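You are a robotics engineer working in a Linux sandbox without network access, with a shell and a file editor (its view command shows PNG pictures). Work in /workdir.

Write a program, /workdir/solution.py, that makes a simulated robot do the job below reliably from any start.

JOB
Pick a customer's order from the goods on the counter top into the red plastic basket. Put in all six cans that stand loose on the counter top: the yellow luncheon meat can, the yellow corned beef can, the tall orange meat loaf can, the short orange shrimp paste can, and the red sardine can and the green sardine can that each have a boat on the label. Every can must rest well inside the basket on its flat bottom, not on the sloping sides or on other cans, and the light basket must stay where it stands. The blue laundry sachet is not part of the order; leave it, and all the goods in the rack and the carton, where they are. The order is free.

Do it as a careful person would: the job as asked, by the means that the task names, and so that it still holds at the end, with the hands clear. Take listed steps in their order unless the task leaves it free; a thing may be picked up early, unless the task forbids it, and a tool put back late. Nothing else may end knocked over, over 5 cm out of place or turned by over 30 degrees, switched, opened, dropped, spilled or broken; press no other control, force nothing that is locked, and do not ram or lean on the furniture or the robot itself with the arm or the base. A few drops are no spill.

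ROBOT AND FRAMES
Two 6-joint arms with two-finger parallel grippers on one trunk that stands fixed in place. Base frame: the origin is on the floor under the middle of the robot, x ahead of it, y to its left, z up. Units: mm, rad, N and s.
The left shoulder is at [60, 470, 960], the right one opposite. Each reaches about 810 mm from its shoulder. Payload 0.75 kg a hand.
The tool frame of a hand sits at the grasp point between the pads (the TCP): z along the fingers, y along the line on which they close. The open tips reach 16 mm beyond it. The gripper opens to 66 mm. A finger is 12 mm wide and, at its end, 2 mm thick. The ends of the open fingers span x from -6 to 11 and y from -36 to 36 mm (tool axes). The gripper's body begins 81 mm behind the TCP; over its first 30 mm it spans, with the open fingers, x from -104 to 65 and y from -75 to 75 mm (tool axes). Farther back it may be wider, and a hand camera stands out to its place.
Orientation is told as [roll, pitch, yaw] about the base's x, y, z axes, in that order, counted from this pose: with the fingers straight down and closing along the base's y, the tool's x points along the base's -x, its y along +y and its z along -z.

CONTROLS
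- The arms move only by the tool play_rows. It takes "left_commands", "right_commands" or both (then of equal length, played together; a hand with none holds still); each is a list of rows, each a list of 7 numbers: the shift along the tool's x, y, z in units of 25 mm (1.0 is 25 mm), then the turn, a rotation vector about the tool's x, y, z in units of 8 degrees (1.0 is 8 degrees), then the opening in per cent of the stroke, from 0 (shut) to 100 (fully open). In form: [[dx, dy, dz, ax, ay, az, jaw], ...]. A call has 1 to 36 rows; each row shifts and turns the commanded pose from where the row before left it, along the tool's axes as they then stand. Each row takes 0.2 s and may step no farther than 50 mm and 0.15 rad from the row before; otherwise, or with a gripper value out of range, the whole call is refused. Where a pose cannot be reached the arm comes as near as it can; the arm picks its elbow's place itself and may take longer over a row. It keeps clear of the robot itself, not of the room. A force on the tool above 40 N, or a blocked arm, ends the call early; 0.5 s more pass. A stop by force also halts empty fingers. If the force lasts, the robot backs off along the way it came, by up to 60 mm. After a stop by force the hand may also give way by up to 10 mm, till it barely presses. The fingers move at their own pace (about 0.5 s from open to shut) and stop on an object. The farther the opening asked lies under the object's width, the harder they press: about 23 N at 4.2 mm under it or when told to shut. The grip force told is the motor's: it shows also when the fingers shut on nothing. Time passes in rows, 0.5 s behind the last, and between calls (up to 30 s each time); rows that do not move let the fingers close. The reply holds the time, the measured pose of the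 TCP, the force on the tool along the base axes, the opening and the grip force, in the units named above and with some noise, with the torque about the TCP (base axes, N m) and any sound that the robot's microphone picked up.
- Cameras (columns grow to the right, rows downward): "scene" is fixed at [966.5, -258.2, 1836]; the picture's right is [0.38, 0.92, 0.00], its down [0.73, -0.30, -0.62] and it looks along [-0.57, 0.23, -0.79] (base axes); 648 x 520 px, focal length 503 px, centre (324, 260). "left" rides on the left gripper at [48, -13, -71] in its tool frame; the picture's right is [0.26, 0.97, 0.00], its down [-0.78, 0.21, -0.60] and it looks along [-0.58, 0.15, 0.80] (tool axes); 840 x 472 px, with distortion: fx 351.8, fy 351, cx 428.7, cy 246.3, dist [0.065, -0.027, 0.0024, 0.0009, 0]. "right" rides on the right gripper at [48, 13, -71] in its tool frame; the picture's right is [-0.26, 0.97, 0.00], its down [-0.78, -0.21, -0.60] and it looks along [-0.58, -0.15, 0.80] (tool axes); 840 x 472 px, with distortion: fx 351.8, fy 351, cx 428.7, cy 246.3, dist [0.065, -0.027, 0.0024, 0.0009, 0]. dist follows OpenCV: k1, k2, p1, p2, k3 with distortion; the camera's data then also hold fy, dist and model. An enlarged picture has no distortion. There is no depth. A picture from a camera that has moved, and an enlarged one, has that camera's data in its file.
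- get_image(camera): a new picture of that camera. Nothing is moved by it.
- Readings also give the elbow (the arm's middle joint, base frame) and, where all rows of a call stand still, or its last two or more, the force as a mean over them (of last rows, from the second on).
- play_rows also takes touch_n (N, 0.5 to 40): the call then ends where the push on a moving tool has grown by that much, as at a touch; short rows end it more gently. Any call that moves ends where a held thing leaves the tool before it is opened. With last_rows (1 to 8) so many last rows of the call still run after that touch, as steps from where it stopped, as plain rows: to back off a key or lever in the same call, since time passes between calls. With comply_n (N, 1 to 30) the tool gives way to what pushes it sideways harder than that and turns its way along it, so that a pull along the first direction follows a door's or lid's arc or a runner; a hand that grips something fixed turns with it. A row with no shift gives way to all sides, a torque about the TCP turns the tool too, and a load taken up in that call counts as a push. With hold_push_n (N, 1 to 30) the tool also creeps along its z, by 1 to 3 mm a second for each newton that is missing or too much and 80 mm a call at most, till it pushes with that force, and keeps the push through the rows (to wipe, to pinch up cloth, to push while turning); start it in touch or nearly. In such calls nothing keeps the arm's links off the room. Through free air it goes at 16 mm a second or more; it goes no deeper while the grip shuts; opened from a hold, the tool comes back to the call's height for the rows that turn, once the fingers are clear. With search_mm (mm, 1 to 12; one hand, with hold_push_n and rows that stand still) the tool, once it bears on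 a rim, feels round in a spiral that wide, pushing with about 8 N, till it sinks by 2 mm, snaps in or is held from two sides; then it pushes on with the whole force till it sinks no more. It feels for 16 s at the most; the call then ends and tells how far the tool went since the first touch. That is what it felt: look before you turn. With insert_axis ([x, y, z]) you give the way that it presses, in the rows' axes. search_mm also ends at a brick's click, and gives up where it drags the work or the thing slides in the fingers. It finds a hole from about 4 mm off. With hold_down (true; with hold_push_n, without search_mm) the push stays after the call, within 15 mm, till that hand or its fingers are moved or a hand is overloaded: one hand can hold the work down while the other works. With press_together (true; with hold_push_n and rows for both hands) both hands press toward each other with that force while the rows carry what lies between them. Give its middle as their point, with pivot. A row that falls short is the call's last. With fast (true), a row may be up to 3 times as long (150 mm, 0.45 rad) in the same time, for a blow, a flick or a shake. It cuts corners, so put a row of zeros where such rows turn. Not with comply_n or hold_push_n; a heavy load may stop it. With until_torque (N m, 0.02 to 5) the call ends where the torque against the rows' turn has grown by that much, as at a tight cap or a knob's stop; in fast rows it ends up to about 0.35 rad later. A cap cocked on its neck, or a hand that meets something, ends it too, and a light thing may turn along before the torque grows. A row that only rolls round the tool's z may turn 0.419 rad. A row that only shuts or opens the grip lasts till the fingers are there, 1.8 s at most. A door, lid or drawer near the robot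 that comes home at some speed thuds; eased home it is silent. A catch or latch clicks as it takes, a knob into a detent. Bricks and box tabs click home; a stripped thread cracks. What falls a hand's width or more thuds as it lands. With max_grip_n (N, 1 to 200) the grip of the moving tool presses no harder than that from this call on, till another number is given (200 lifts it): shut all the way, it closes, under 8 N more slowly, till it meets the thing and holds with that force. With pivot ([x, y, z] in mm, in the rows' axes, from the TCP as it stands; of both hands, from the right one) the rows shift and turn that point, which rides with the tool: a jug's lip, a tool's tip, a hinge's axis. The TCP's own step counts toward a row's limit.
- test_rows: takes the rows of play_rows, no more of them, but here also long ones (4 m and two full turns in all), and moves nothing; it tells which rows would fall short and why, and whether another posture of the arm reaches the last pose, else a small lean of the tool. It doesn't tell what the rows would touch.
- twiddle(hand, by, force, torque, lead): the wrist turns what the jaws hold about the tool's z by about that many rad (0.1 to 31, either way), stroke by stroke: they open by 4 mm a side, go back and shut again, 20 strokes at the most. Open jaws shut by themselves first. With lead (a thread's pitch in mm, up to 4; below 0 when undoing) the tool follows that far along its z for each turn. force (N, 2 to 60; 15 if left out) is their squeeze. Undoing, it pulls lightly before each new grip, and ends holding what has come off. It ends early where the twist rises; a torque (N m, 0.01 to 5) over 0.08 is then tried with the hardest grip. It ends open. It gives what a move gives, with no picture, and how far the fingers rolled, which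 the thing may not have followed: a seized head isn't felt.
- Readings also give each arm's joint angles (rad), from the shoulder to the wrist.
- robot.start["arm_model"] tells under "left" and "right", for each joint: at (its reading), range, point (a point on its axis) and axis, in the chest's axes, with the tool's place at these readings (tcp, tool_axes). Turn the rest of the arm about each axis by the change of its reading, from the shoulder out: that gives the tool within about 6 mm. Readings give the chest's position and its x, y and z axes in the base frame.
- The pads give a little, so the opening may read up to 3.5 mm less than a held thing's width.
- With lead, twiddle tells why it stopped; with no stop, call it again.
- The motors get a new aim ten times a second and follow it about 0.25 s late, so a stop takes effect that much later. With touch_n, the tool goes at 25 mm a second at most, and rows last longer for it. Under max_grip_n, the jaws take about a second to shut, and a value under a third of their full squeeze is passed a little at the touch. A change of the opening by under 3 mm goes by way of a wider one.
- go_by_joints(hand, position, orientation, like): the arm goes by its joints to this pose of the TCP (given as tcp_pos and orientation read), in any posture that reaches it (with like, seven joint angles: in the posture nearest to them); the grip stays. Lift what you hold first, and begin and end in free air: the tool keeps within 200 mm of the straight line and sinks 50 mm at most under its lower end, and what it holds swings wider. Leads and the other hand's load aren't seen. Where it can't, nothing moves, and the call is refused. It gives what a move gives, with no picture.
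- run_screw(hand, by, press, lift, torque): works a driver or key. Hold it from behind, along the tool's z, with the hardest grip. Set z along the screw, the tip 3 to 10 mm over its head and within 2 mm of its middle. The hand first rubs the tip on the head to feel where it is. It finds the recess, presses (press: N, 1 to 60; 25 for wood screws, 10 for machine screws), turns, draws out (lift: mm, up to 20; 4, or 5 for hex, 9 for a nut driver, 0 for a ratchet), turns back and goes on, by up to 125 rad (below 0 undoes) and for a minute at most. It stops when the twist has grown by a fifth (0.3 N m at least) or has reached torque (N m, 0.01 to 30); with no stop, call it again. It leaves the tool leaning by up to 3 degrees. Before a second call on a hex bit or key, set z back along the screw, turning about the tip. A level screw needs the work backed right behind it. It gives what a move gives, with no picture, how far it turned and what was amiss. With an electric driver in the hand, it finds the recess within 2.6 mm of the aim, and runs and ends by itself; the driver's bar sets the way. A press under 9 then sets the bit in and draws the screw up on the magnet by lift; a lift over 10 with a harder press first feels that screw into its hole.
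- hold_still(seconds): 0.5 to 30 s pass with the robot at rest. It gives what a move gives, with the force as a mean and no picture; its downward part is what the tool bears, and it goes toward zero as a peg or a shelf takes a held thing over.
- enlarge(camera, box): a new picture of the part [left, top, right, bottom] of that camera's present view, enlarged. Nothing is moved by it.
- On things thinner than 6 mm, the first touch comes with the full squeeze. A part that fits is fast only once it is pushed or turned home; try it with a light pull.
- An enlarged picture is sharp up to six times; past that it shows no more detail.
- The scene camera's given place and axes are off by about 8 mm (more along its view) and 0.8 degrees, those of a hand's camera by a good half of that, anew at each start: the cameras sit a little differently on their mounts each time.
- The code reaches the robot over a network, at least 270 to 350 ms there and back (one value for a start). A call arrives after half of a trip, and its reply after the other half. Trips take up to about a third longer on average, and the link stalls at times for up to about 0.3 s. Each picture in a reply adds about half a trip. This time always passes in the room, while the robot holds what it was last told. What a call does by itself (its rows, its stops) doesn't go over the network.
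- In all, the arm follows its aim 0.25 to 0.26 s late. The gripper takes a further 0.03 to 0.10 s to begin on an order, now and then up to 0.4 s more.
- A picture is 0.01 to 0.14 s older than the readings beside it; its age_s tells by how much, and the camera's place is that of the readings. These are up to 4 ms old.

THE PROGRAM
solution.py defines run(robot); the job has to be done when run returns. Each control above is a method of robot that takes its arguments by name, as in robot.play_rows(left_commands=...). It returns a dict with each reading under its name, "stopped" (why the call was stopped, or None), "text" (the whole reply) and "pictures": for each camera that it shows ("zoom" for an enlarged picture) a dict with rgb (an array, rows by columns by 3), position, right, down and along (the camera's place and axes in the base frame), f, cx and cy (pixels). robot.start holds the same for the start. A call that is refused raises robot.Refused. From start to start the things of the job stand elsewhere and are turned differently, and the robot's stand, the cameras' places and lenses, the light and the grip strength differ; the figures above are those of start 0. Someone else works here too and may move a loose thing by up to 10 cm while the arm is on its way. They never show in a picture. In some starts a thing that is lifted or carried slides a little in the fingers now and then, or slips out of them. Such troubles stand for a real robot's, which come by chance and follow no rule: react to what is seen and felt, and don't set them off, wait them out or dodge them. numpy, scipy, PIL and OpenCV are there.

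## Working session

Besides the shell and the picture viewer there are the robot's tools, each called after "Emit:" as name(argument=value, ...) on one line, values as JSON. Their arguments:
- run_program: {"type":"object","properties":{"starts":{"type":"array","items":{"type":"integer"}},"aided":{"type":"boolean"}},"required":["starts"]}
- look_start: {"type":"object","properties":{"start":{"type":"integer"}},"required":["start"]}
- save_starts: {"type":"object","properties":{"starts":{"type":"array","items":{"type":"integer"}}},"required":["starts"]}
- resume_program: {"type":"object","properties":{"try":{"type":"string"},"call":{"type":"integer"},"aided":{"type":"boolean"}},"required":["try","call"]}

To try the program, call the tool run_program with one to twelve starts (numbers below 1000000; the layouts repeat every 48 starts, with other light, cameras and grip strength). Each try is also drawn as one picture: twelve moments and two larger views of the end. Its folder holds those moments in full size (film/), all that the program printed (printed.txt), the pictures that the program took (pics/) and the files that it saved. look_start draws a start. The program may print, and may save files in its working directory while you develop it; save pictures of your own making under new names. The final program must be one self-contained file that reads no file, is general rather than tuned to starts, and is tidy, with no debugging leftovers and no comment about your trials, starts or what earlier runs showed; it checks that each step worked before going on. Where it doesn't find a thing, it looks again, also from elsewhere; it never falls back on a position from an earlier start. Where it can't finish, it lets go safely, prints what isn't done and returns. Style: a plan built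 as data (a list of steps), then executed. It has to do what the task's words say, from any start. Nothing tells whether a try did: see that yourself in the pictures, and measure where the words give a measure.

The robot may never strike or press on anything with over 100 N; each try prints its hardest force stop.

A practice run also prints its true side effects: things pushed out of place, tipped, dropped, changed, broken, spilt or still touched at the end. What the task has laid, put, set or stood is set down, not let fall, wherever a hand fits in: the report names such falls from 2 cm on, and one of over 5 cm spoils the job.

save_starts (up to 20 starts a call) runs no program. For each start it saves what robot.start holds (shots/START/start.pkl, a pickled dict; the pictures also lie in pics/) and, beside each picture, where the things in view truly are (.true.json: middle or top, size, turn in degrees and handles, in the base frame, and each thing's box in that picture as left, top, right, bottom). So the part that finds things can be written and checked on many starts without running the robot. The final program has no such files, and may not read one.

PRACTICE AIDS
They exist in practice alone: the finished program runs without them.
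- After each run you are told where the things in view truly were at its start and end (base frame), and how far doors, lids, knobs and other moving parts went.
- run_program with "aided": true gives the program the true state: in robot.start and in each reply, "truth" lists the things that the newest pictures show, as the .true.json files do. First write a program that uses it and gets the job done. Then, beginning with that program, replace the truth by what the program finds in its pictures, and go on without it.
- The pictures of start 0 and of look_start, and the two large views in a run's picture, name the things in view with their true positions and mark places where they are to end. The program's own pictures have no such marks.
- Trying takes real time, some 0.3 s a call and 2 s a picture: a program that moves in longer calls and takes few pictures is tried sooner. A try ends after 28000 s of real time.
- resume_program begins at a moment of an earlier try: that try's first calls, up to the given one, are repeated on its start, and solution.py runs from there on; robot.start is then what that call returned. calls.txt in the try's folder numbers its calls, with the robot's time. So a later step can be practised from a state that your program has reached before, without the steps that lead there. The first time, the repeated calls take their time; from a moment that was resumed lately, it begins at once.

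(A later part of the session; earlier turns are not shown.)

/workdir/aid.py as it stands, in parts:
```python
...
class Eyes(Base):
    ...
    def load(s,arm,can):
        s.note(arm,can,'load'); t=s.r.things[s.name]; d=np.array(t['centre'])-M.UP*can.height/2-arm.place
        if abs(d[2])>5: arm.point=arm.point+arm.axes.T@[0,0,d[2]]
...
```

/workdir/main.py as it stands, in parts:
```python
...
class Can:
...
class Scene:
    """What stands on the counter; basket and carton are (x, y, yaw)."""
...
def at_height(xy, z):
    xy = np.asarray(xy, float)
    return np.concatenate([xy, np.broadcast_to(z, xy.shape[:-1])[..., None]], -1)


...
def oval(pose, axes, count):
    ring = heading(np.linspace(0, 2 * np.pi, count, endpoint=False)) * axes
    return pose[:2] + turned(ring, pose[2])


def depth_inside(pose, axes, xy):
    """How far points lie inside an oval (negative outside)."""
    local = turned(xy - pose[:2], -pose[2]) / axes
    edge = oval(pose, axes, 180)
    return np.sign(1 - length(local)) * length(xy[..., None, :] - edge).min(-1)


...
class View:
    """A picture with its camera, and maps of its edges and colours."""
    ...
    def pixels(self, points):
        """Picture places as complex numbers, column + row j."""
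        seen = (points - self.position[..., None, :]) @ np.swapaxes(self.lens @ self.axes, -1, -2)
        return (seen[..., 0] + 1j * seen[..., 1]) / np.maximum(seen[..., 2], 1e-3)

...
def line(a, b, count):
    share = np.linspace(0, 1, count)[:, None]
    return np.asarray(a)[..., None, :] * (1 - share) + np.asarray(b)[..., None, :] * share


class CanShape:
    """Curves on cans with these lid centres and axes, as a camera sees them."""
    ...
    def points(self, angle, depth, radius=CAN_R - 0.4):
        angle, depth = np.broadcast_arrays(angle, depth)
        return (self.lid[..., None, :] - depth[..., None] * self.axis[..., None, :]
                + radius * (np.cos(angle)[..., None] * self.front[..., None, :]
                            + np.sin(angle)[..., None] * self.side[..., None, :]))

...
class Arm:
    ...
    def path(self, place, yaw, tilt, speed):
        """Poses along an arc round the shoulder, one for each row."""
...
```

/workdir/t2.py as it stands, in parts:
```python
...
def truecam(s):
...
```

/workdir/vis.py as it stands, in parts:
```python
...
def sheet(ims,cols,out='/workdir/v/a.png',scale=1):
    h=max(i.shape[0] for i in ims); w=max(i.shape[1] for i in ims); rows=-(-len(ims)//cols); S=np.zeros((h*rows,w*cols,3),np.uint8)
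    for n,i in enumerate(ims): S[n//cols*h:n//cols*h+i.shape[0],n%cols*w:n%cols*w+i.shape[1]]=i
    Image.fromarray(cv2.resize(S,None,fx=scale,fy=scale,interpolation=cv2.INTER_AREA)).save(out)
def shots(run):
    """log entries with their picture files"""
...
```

```bash
cd /workdir && python3 - <<'E'
import pickle,glob,numpy as np,collections,re
np.set_printoptions(suppress=True,precision=2,linewidth=200)
L=pickle.load(open('/workdir/runs/015_start13/log.pkl','rb'))
for e in L:
    if e['n'] in(65,67,68,69,71): print(e['n'],np.array(e['args']['left_commands']),{k:v for k,v in e['reply'].items() if not k.startswith(('right','chest'))})
C=collections.Counter()
for f in glob.glob('/workdir/runs/015_*/log.pkl'):
    for e in pickle.load(open(f,'rb')):
        for k in e['reply']: C[re.sub(r'\d+','N',k)]+=1
print(C)
E
grep -n "^6[78]" runs/015_start13/calls.txt
```

```text
65 [[ 0.    0.    0.    0.    0.    0.   90.91]
 [ 0.    0.    0.    0.    0.    0.   90.91]] {'stopped': None, 'time': 132.5, 'left_tcp_pos': [490.9, -34.3, 994.8], 'left_orientation': [0.007, -0.893, -0.164], 'left_contact_force': [-3.4, 6.6, -0.5], 'left_mean force': [-3.4, 5.78, -1.53], 'left_moment': [0.01, 0.04, 0.0], 'left_grip_width': 60.2, 'left_finger_force': 0.1, 'left_joint angles': [1.047, 0.787, 0.0, 0.815, -0.782, 1.037, 1.122], 'left_elbow': [186.7, 246.8, 1129.1], "left joints allow a turn about the tool's z of": [4.014, -1.92]}
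67 [[-0.66 -0.03 -0.5   0.06 -0.08 -0.07 90.91]
 [ 0.21 -0.07  0.24 -0.16  0.21  0.2  90.91]
 [-0.71  0.   -0.57  0.    0.    0.   90.91]
 [-0.37  0.   -0.3   0.    0.    0.   90.91]] {'stopped': None, 'time': 134.7, 'left_tcp_pos': [491.0, -36.4, 1039.1], 'left_orientation': [0.047, -0.867, -0.199], 'left_contact_force': [-16.0, 28.9, -7.6], 'left_moment': [-0.2, -0.27, -0.2], 'left_grip_width': 60.2, 'left_finger_force': 0.0, 'left_joint angles': [1.047, 0.857, 0.0, 0.524, -0.695, 1.227, 0.927], 'left_elbow': [191.4, 240.5, 1111.3], "left joints allow a turn about the tool's z of": [3.84, -2.094]}
68 [[-0.39  0.   -0.31  0.   -0.19 -0.   90.91]
 [-1.08  0.21 -1.04  0.11 -0.43 -0.15 90.91]] {'stopped': None, 'time': 135.9, 'left_tcp_pos': [492.9, -36.6, 1054.5], 'left_orientation': [0.063, -0.907, -0.211], 'left_contact_force': [1.2, 0.2, -8.1], 'left_moment': [-0.34, -0.06, -0.25], 'left_grip_width': 60.2, 'left_finger_force': 0.0, 'left_joint angles': [1.054, 0.866, 0.0, 0.476, -0.726, 1.241, 0.913], 'left_elbow': [192.4, 238.6, 1110.0], "left joints allow a turn about the tool's z of": [3.84, -2.094]}
69 [[-0.5  -0.01 -0.34  0.05 -0.25 -0.07 90.91]] {'stopped': None, 'time': 137.0, 'left_tcp_pos': [493.5, -36.0, 1073.1], 'left_orientation': [0.043, -0.946, -0.194], 'left_contact_force': [0.0, 0.1, -7.1], 'left_moment': [-0.14, 0.13, -0.05], 'left_grip_width': 60.2, 'left_finger_force': 0.1, 'left_joint angles': [1.056, 0.857, 0.0, 0.452, -0.749, 1.241, 0.913], 'left_elbow': [192.2, 238.0, 1110.7], "left joints allow a turn about the tool's z of": [3.84, -2.094]}
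71 [[-0.29  0.   -0.19 -0.01 -0.22  0.02 90.91]
 [-0.26  0.   -0.16 -0.02 -0.24  0.04 90.91]] {'stopped': None, 'time': 138.7, 'left_tcp_pos': [493.3, -36.9, 1091.1], 'left_orientation': [0.072, -1.014, -0.216], 'left_contact_force': [0.7, 0.4, -6.4], 'left_moment': [0.02, 0.23, 0.04], 'left_grip_width': 60.2, 'left_finger_force': 0.0, 'left_joint angles': [1.07, 0.845, 0.0, 0.45, -0.817, 1.225, 0.925], 'left_elbow': [187.7, 235.7, 1114.8], "left joints allow a turn about the tool's z of": [4.014, -2.094]}
Counter({'stopped': 3016, 'time': 1600, 'left_tcp_pos': 1600, 'left_orientation': 1600, 'left_contact_force': 1600, 'left_moment': 1600, 'left_grip_width': 1600, 'left_finger_force': 1600, 'left_joint angles': 1600, 'left_elbow': 1600, 'right_tcp_pos': 1600, 'right_orientation': 1600, 'right_contact_force': 1600, 'right_moment': 1600, 'right_grip_width': 1600, 'right_finger_force': 1600, 'right_joint angles': 1600, 'right_elbow': 1600, 'chest position': 1600, 'chest axes': 1600, "left joints allow a turn about the tool's z of": 915, 'taken': 892, "right joints allow a turn about the tool's z of": 644, 'stops so far': 547, 'N.N times; it has an f, cx and cy of its own': 524, 'left_mean force': 173, 'right_mean force': 173, 'stopped in row N (left hand)': 13, 'stopped in row N (right hand)': 4, 'heard': 1})
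67:67 134.7 s play_rows
68:68 135.9 s play_rows
```

```bash
cd /workdir && cat >> vis.py <<'E'

def stitched(E4):
    P=[lib.load(e['file']) for e in E4]
    return {**P[0],'rgb':np.vstack([np.hstack([p['rgb'] for p in P[:2]]),np.hstack([p['rgb'] for p in P[2:]])])}
def surveys(run):
    E=[e for e in shots(run) if e['tag']=='survey']
    return [E[i:i+4] for i in range(0,len(E),4)]
def scene_of(e):
    b=e['things']['basket']; b=np.array([*b['centre'][:2],np.radians(b['yaw'])]); out=[]
    for n,t in e['things'].items():
        if n in('basket','carton') or t['centre'][2]<900: continue
        xy=np.array(t['centre'][:2]); c=M.Can(dev.KIND.get(n,n),xy,packed=bool(M.depth_inside(b,M.FLOOR_AXES,xy)>0)); c.t=t; out.append(c)
    s=M.Scene(b,out,e['things'].get('carton')); return s
RUNS=[f'runs/015_start{s}' for s in (0,1,4,5,6,8,11,12,13,16,17,19)]
E
python3 - <<'E'
import sys; sys.path.insert(0,'/workdir')
from vis import *
ims=[stitched(surveys(r)[k])['rgb'] for r,k in ((RUNS[0],0),(RUNS[6],0),(RUNS[7],-1),(RUNS[11],-1))]
sheet(ims,2,scale=.75)
E
```

```text
(no output)
```

View /workdir/v/a.png

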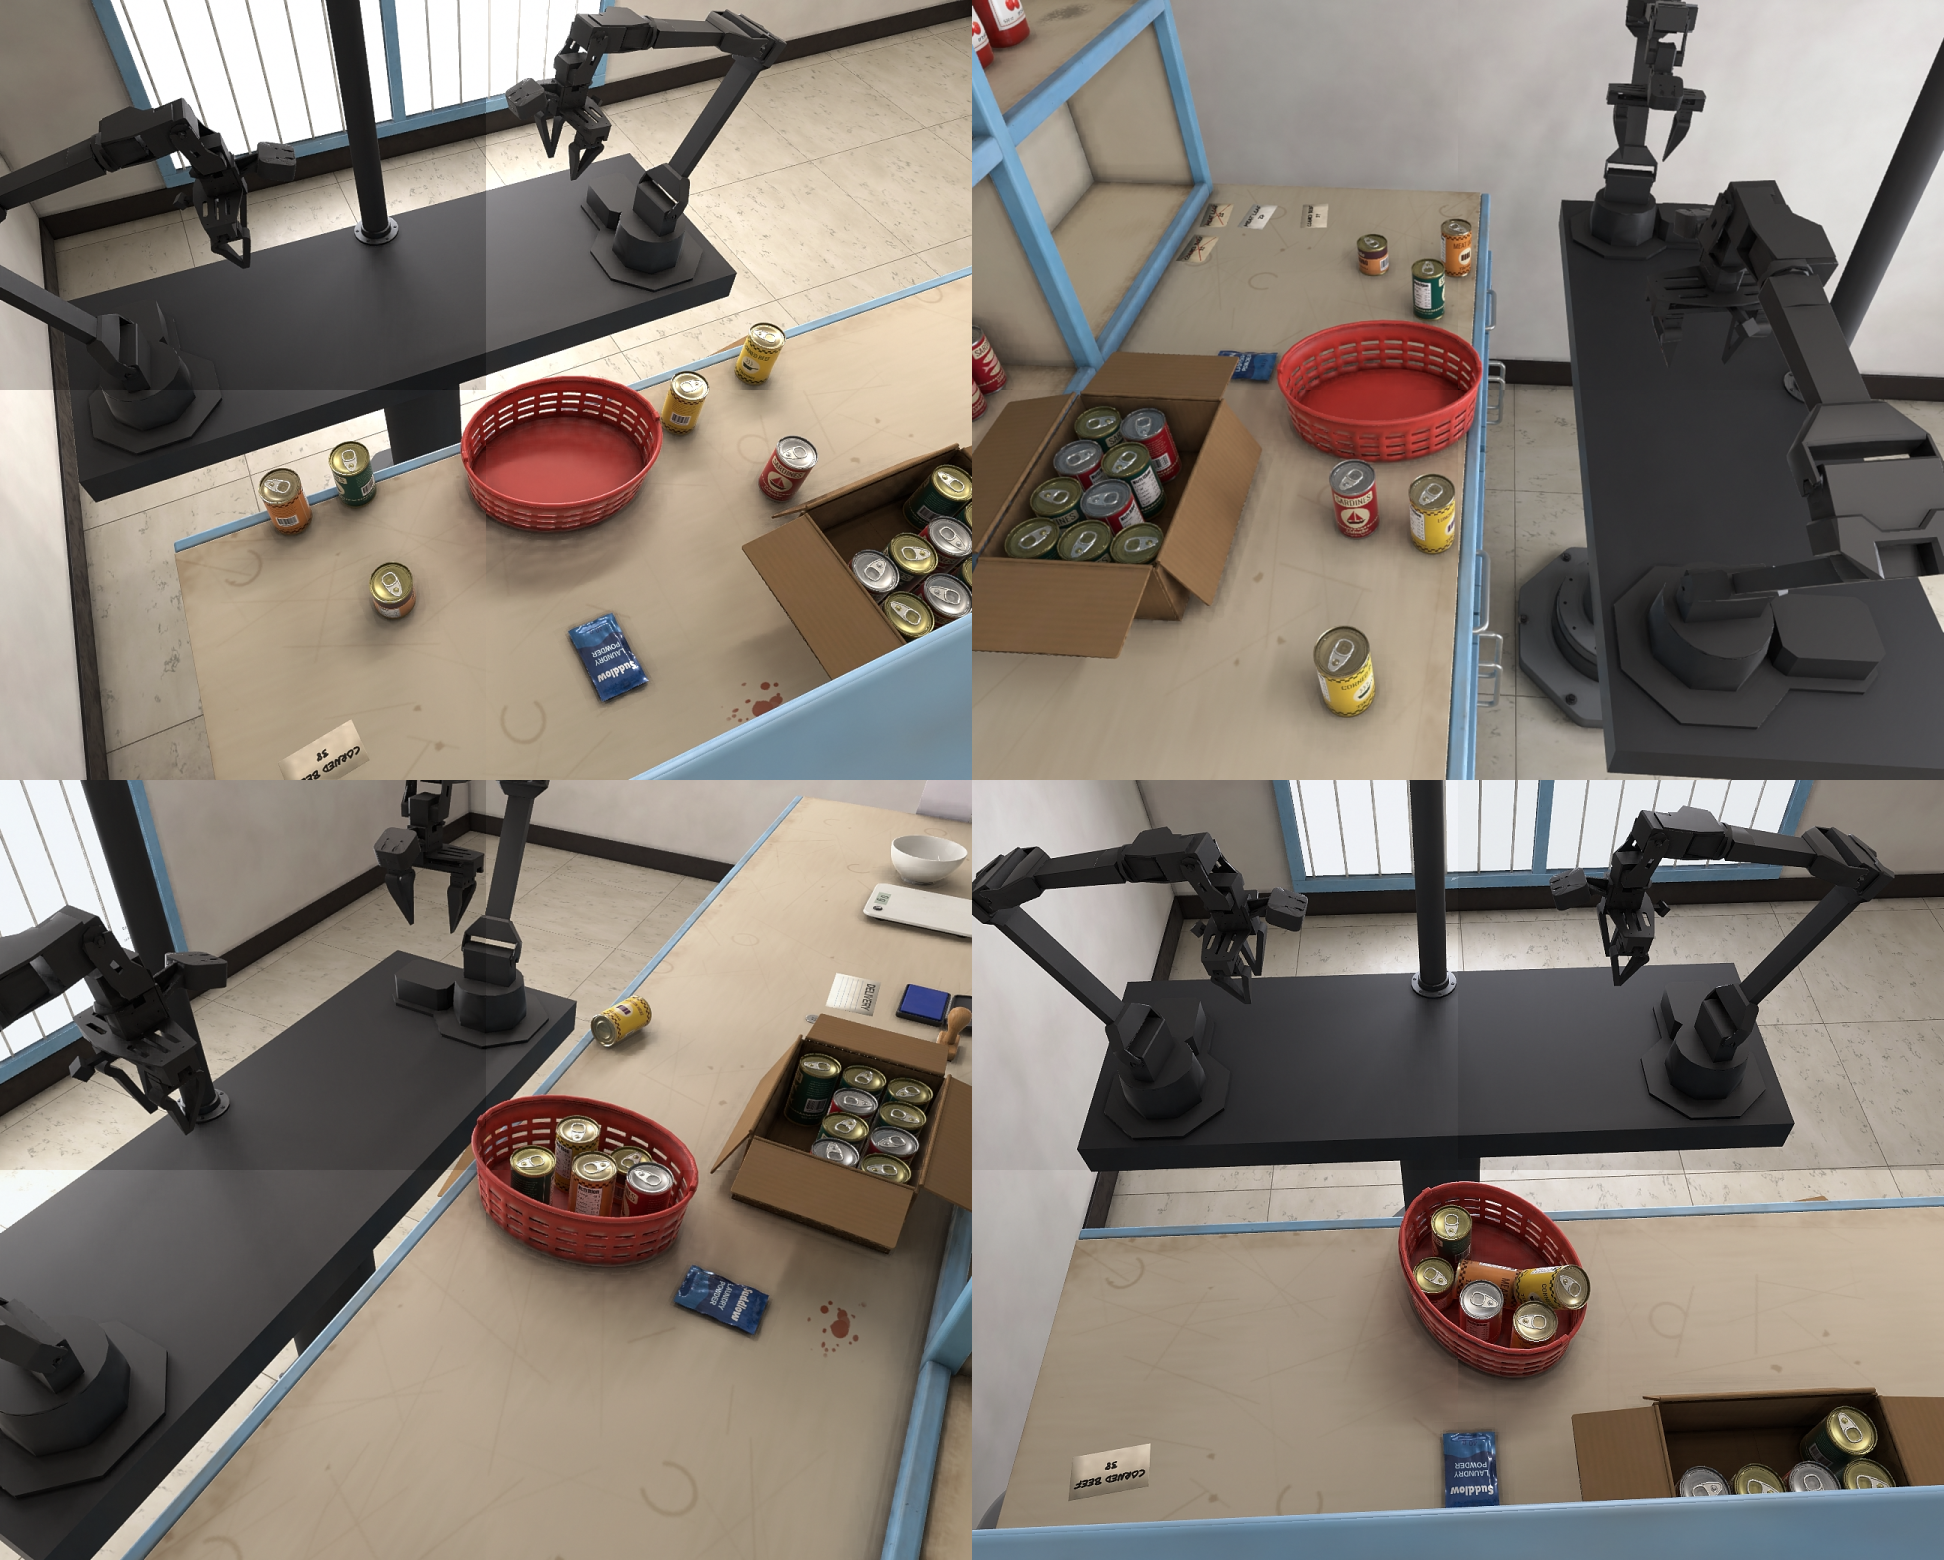

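```bash
cd /workdir && cat >> vis.py <<'E'
def stitched(E4):
    import os
    P=[lib.load(e['file']) for e in E4]; whole=lib.load(os.path.dirname(E4[0]['file'])+'/000_scene.png')['rgb']; T=[]
    for p,e in zip(P,E4):
        l,t,r,b=e['args']['box']; T.append(p['rgb']*np.median((whole[t:b,l:r]+1.)/(p['rgb'][::2,::2]+1.)))
    return {**P[0],'rgb':np.vstack([np.hstack(T[:2]),np.hstack(T[2:])])}
E
cat > t/col.py <<'E'
import sys; sys.path.insert(0,'/workdir')
from vis import *
import t2
H={}
for run in RUNS:
    s=int(run.split('start')[1]); S=surveys(run)[0]
    v=M.View(stitched(S)); R,t,_,_=t2.truecam(s); v.axes,v.position=R,t
    u=v.pixels(M.at_height(np.mgrid[400:700:20,-450:500:20].reshape(2,-1).T,920)); u=u[(u.real>0)&(u.real<1295)&(u.imag>0)&(u.imag<1039)]
    c=v.rgb[u.imag.astype(int),u.real.astype(int)]; k=(c.min(1)>0.55*c.max(1))&(c.max(1)>0.35)&(c[:,0]>c[:,2]); w=np.median(c[k],0); print(s,k.mean().round(2),(w*100).round(),(w/w[1]*100).round())
    rgb=v.rgb*np.float32([.62,.55,.46]/w)
    sc=scene_of(S[-1]); hsv=cv2.cvtColor(rgb,cv2.COLOR_RGB2HSV)
    def get(k,p):
        u=v.pixels(p).ravel(); u=u[(u.real>0)&(u.real<1294)&(u.imag>0)&(u.imag<1038)]
        H.setdefault(k,[]).append(hsv[np.rint(u.imag).astype(int),np.rint(u.real).astype(int)])
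    for c in sc.cans:
        sh=M.CanShape(v,np.r_[c.xy,c.top],M.UP); a,d=np.mgrid[-.85:.85:15j,.1:.9:12j].reshape(2,-1); get(c.kind,sh.points(sh.half*a,c.height*d))
    get('basket',M.at_height(M.oval(sc.basket,M.RIM_AXES,60),1004))
    get('counter',M.at_height(np.mgrid[400:700:20,-450:500:20].reshape(2,-1).T,920))
    if sc.carton is not None: get('card',M.at_height(sc.carton[:2]+np.mgrid[-80:80:8j,-205:-140:5j].reshape(2,-1).T,1015))
    get('lid',np.vstack([M.at_height(M.oval(np.r_[c.xy,0],r,12),c.top) for c in sc.cans for r in (10,20)]))
W=360;ims=[]
for k,L in H.items():
    a=np.vstack(L); h=(a[:,0]+60)%360-60
    im=np.full((300,W*2,3),255,np.uint8)
    for x in range(-30,220,30): cv2.line(im,(int((x+60)*2.6),0),(int((x+60)*2.6),300),(200,200,200)); cv2.putText(im,str(x),(int((x+60)*2.6),12),0,.4,(0,0,0))
    for y in range(0,300,30): cv2.line(im,(0,y),(720,y),(220,220,220))
    for (hh,ss,vv),x in zip(a,h):
        col=cv2.cvtColor(np.float32([[[hh,ss,vv]]]),cv2.COLOR_HSV2RGB)[0,0]*255
        cv2.circle(im,(int((x+60)*2.6),int(299-ss*299)),1,col.tolist(),-1)
    cv2.putText(im,k,(500,40),0,1,(0,0,0)); cv2.rectangle(im,(0,0),(719,299),(0,0,0)); ims.append(im)
sheet(ims,3,scale=.85)
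E
python3 t/col.py
```

```text
0 0.72 [63. 56. 48.] [111. 100.  85.]
1 0.64 [62. 55. 47.] [111. 100.  85.]
4 0.63 [60. 52. 43.] [116. 100.  83.]
5 0.67 [61. 54. 46.] [111. 100.  84.]
6 0.75 [63. 56. 47.] [113. 100.  84.]
8 0.72 [63. 57. 50.] [110. 100.  86.]
11 0.65 [59. 54. 46.] [109. 100.  86.]
12 0.64 [61. 55. 47.] [111. 100.  86.]
13 0.66 [68. 60. 50.] [114. 100.  84.]
16 0.72 [61. 53. 45.] [115. 100.  84.]
17 0.71 [70. 59. 49.] [118. 100.  82.]
19 0.71 [57. 52. 45.] [110. 100.  87.]
```

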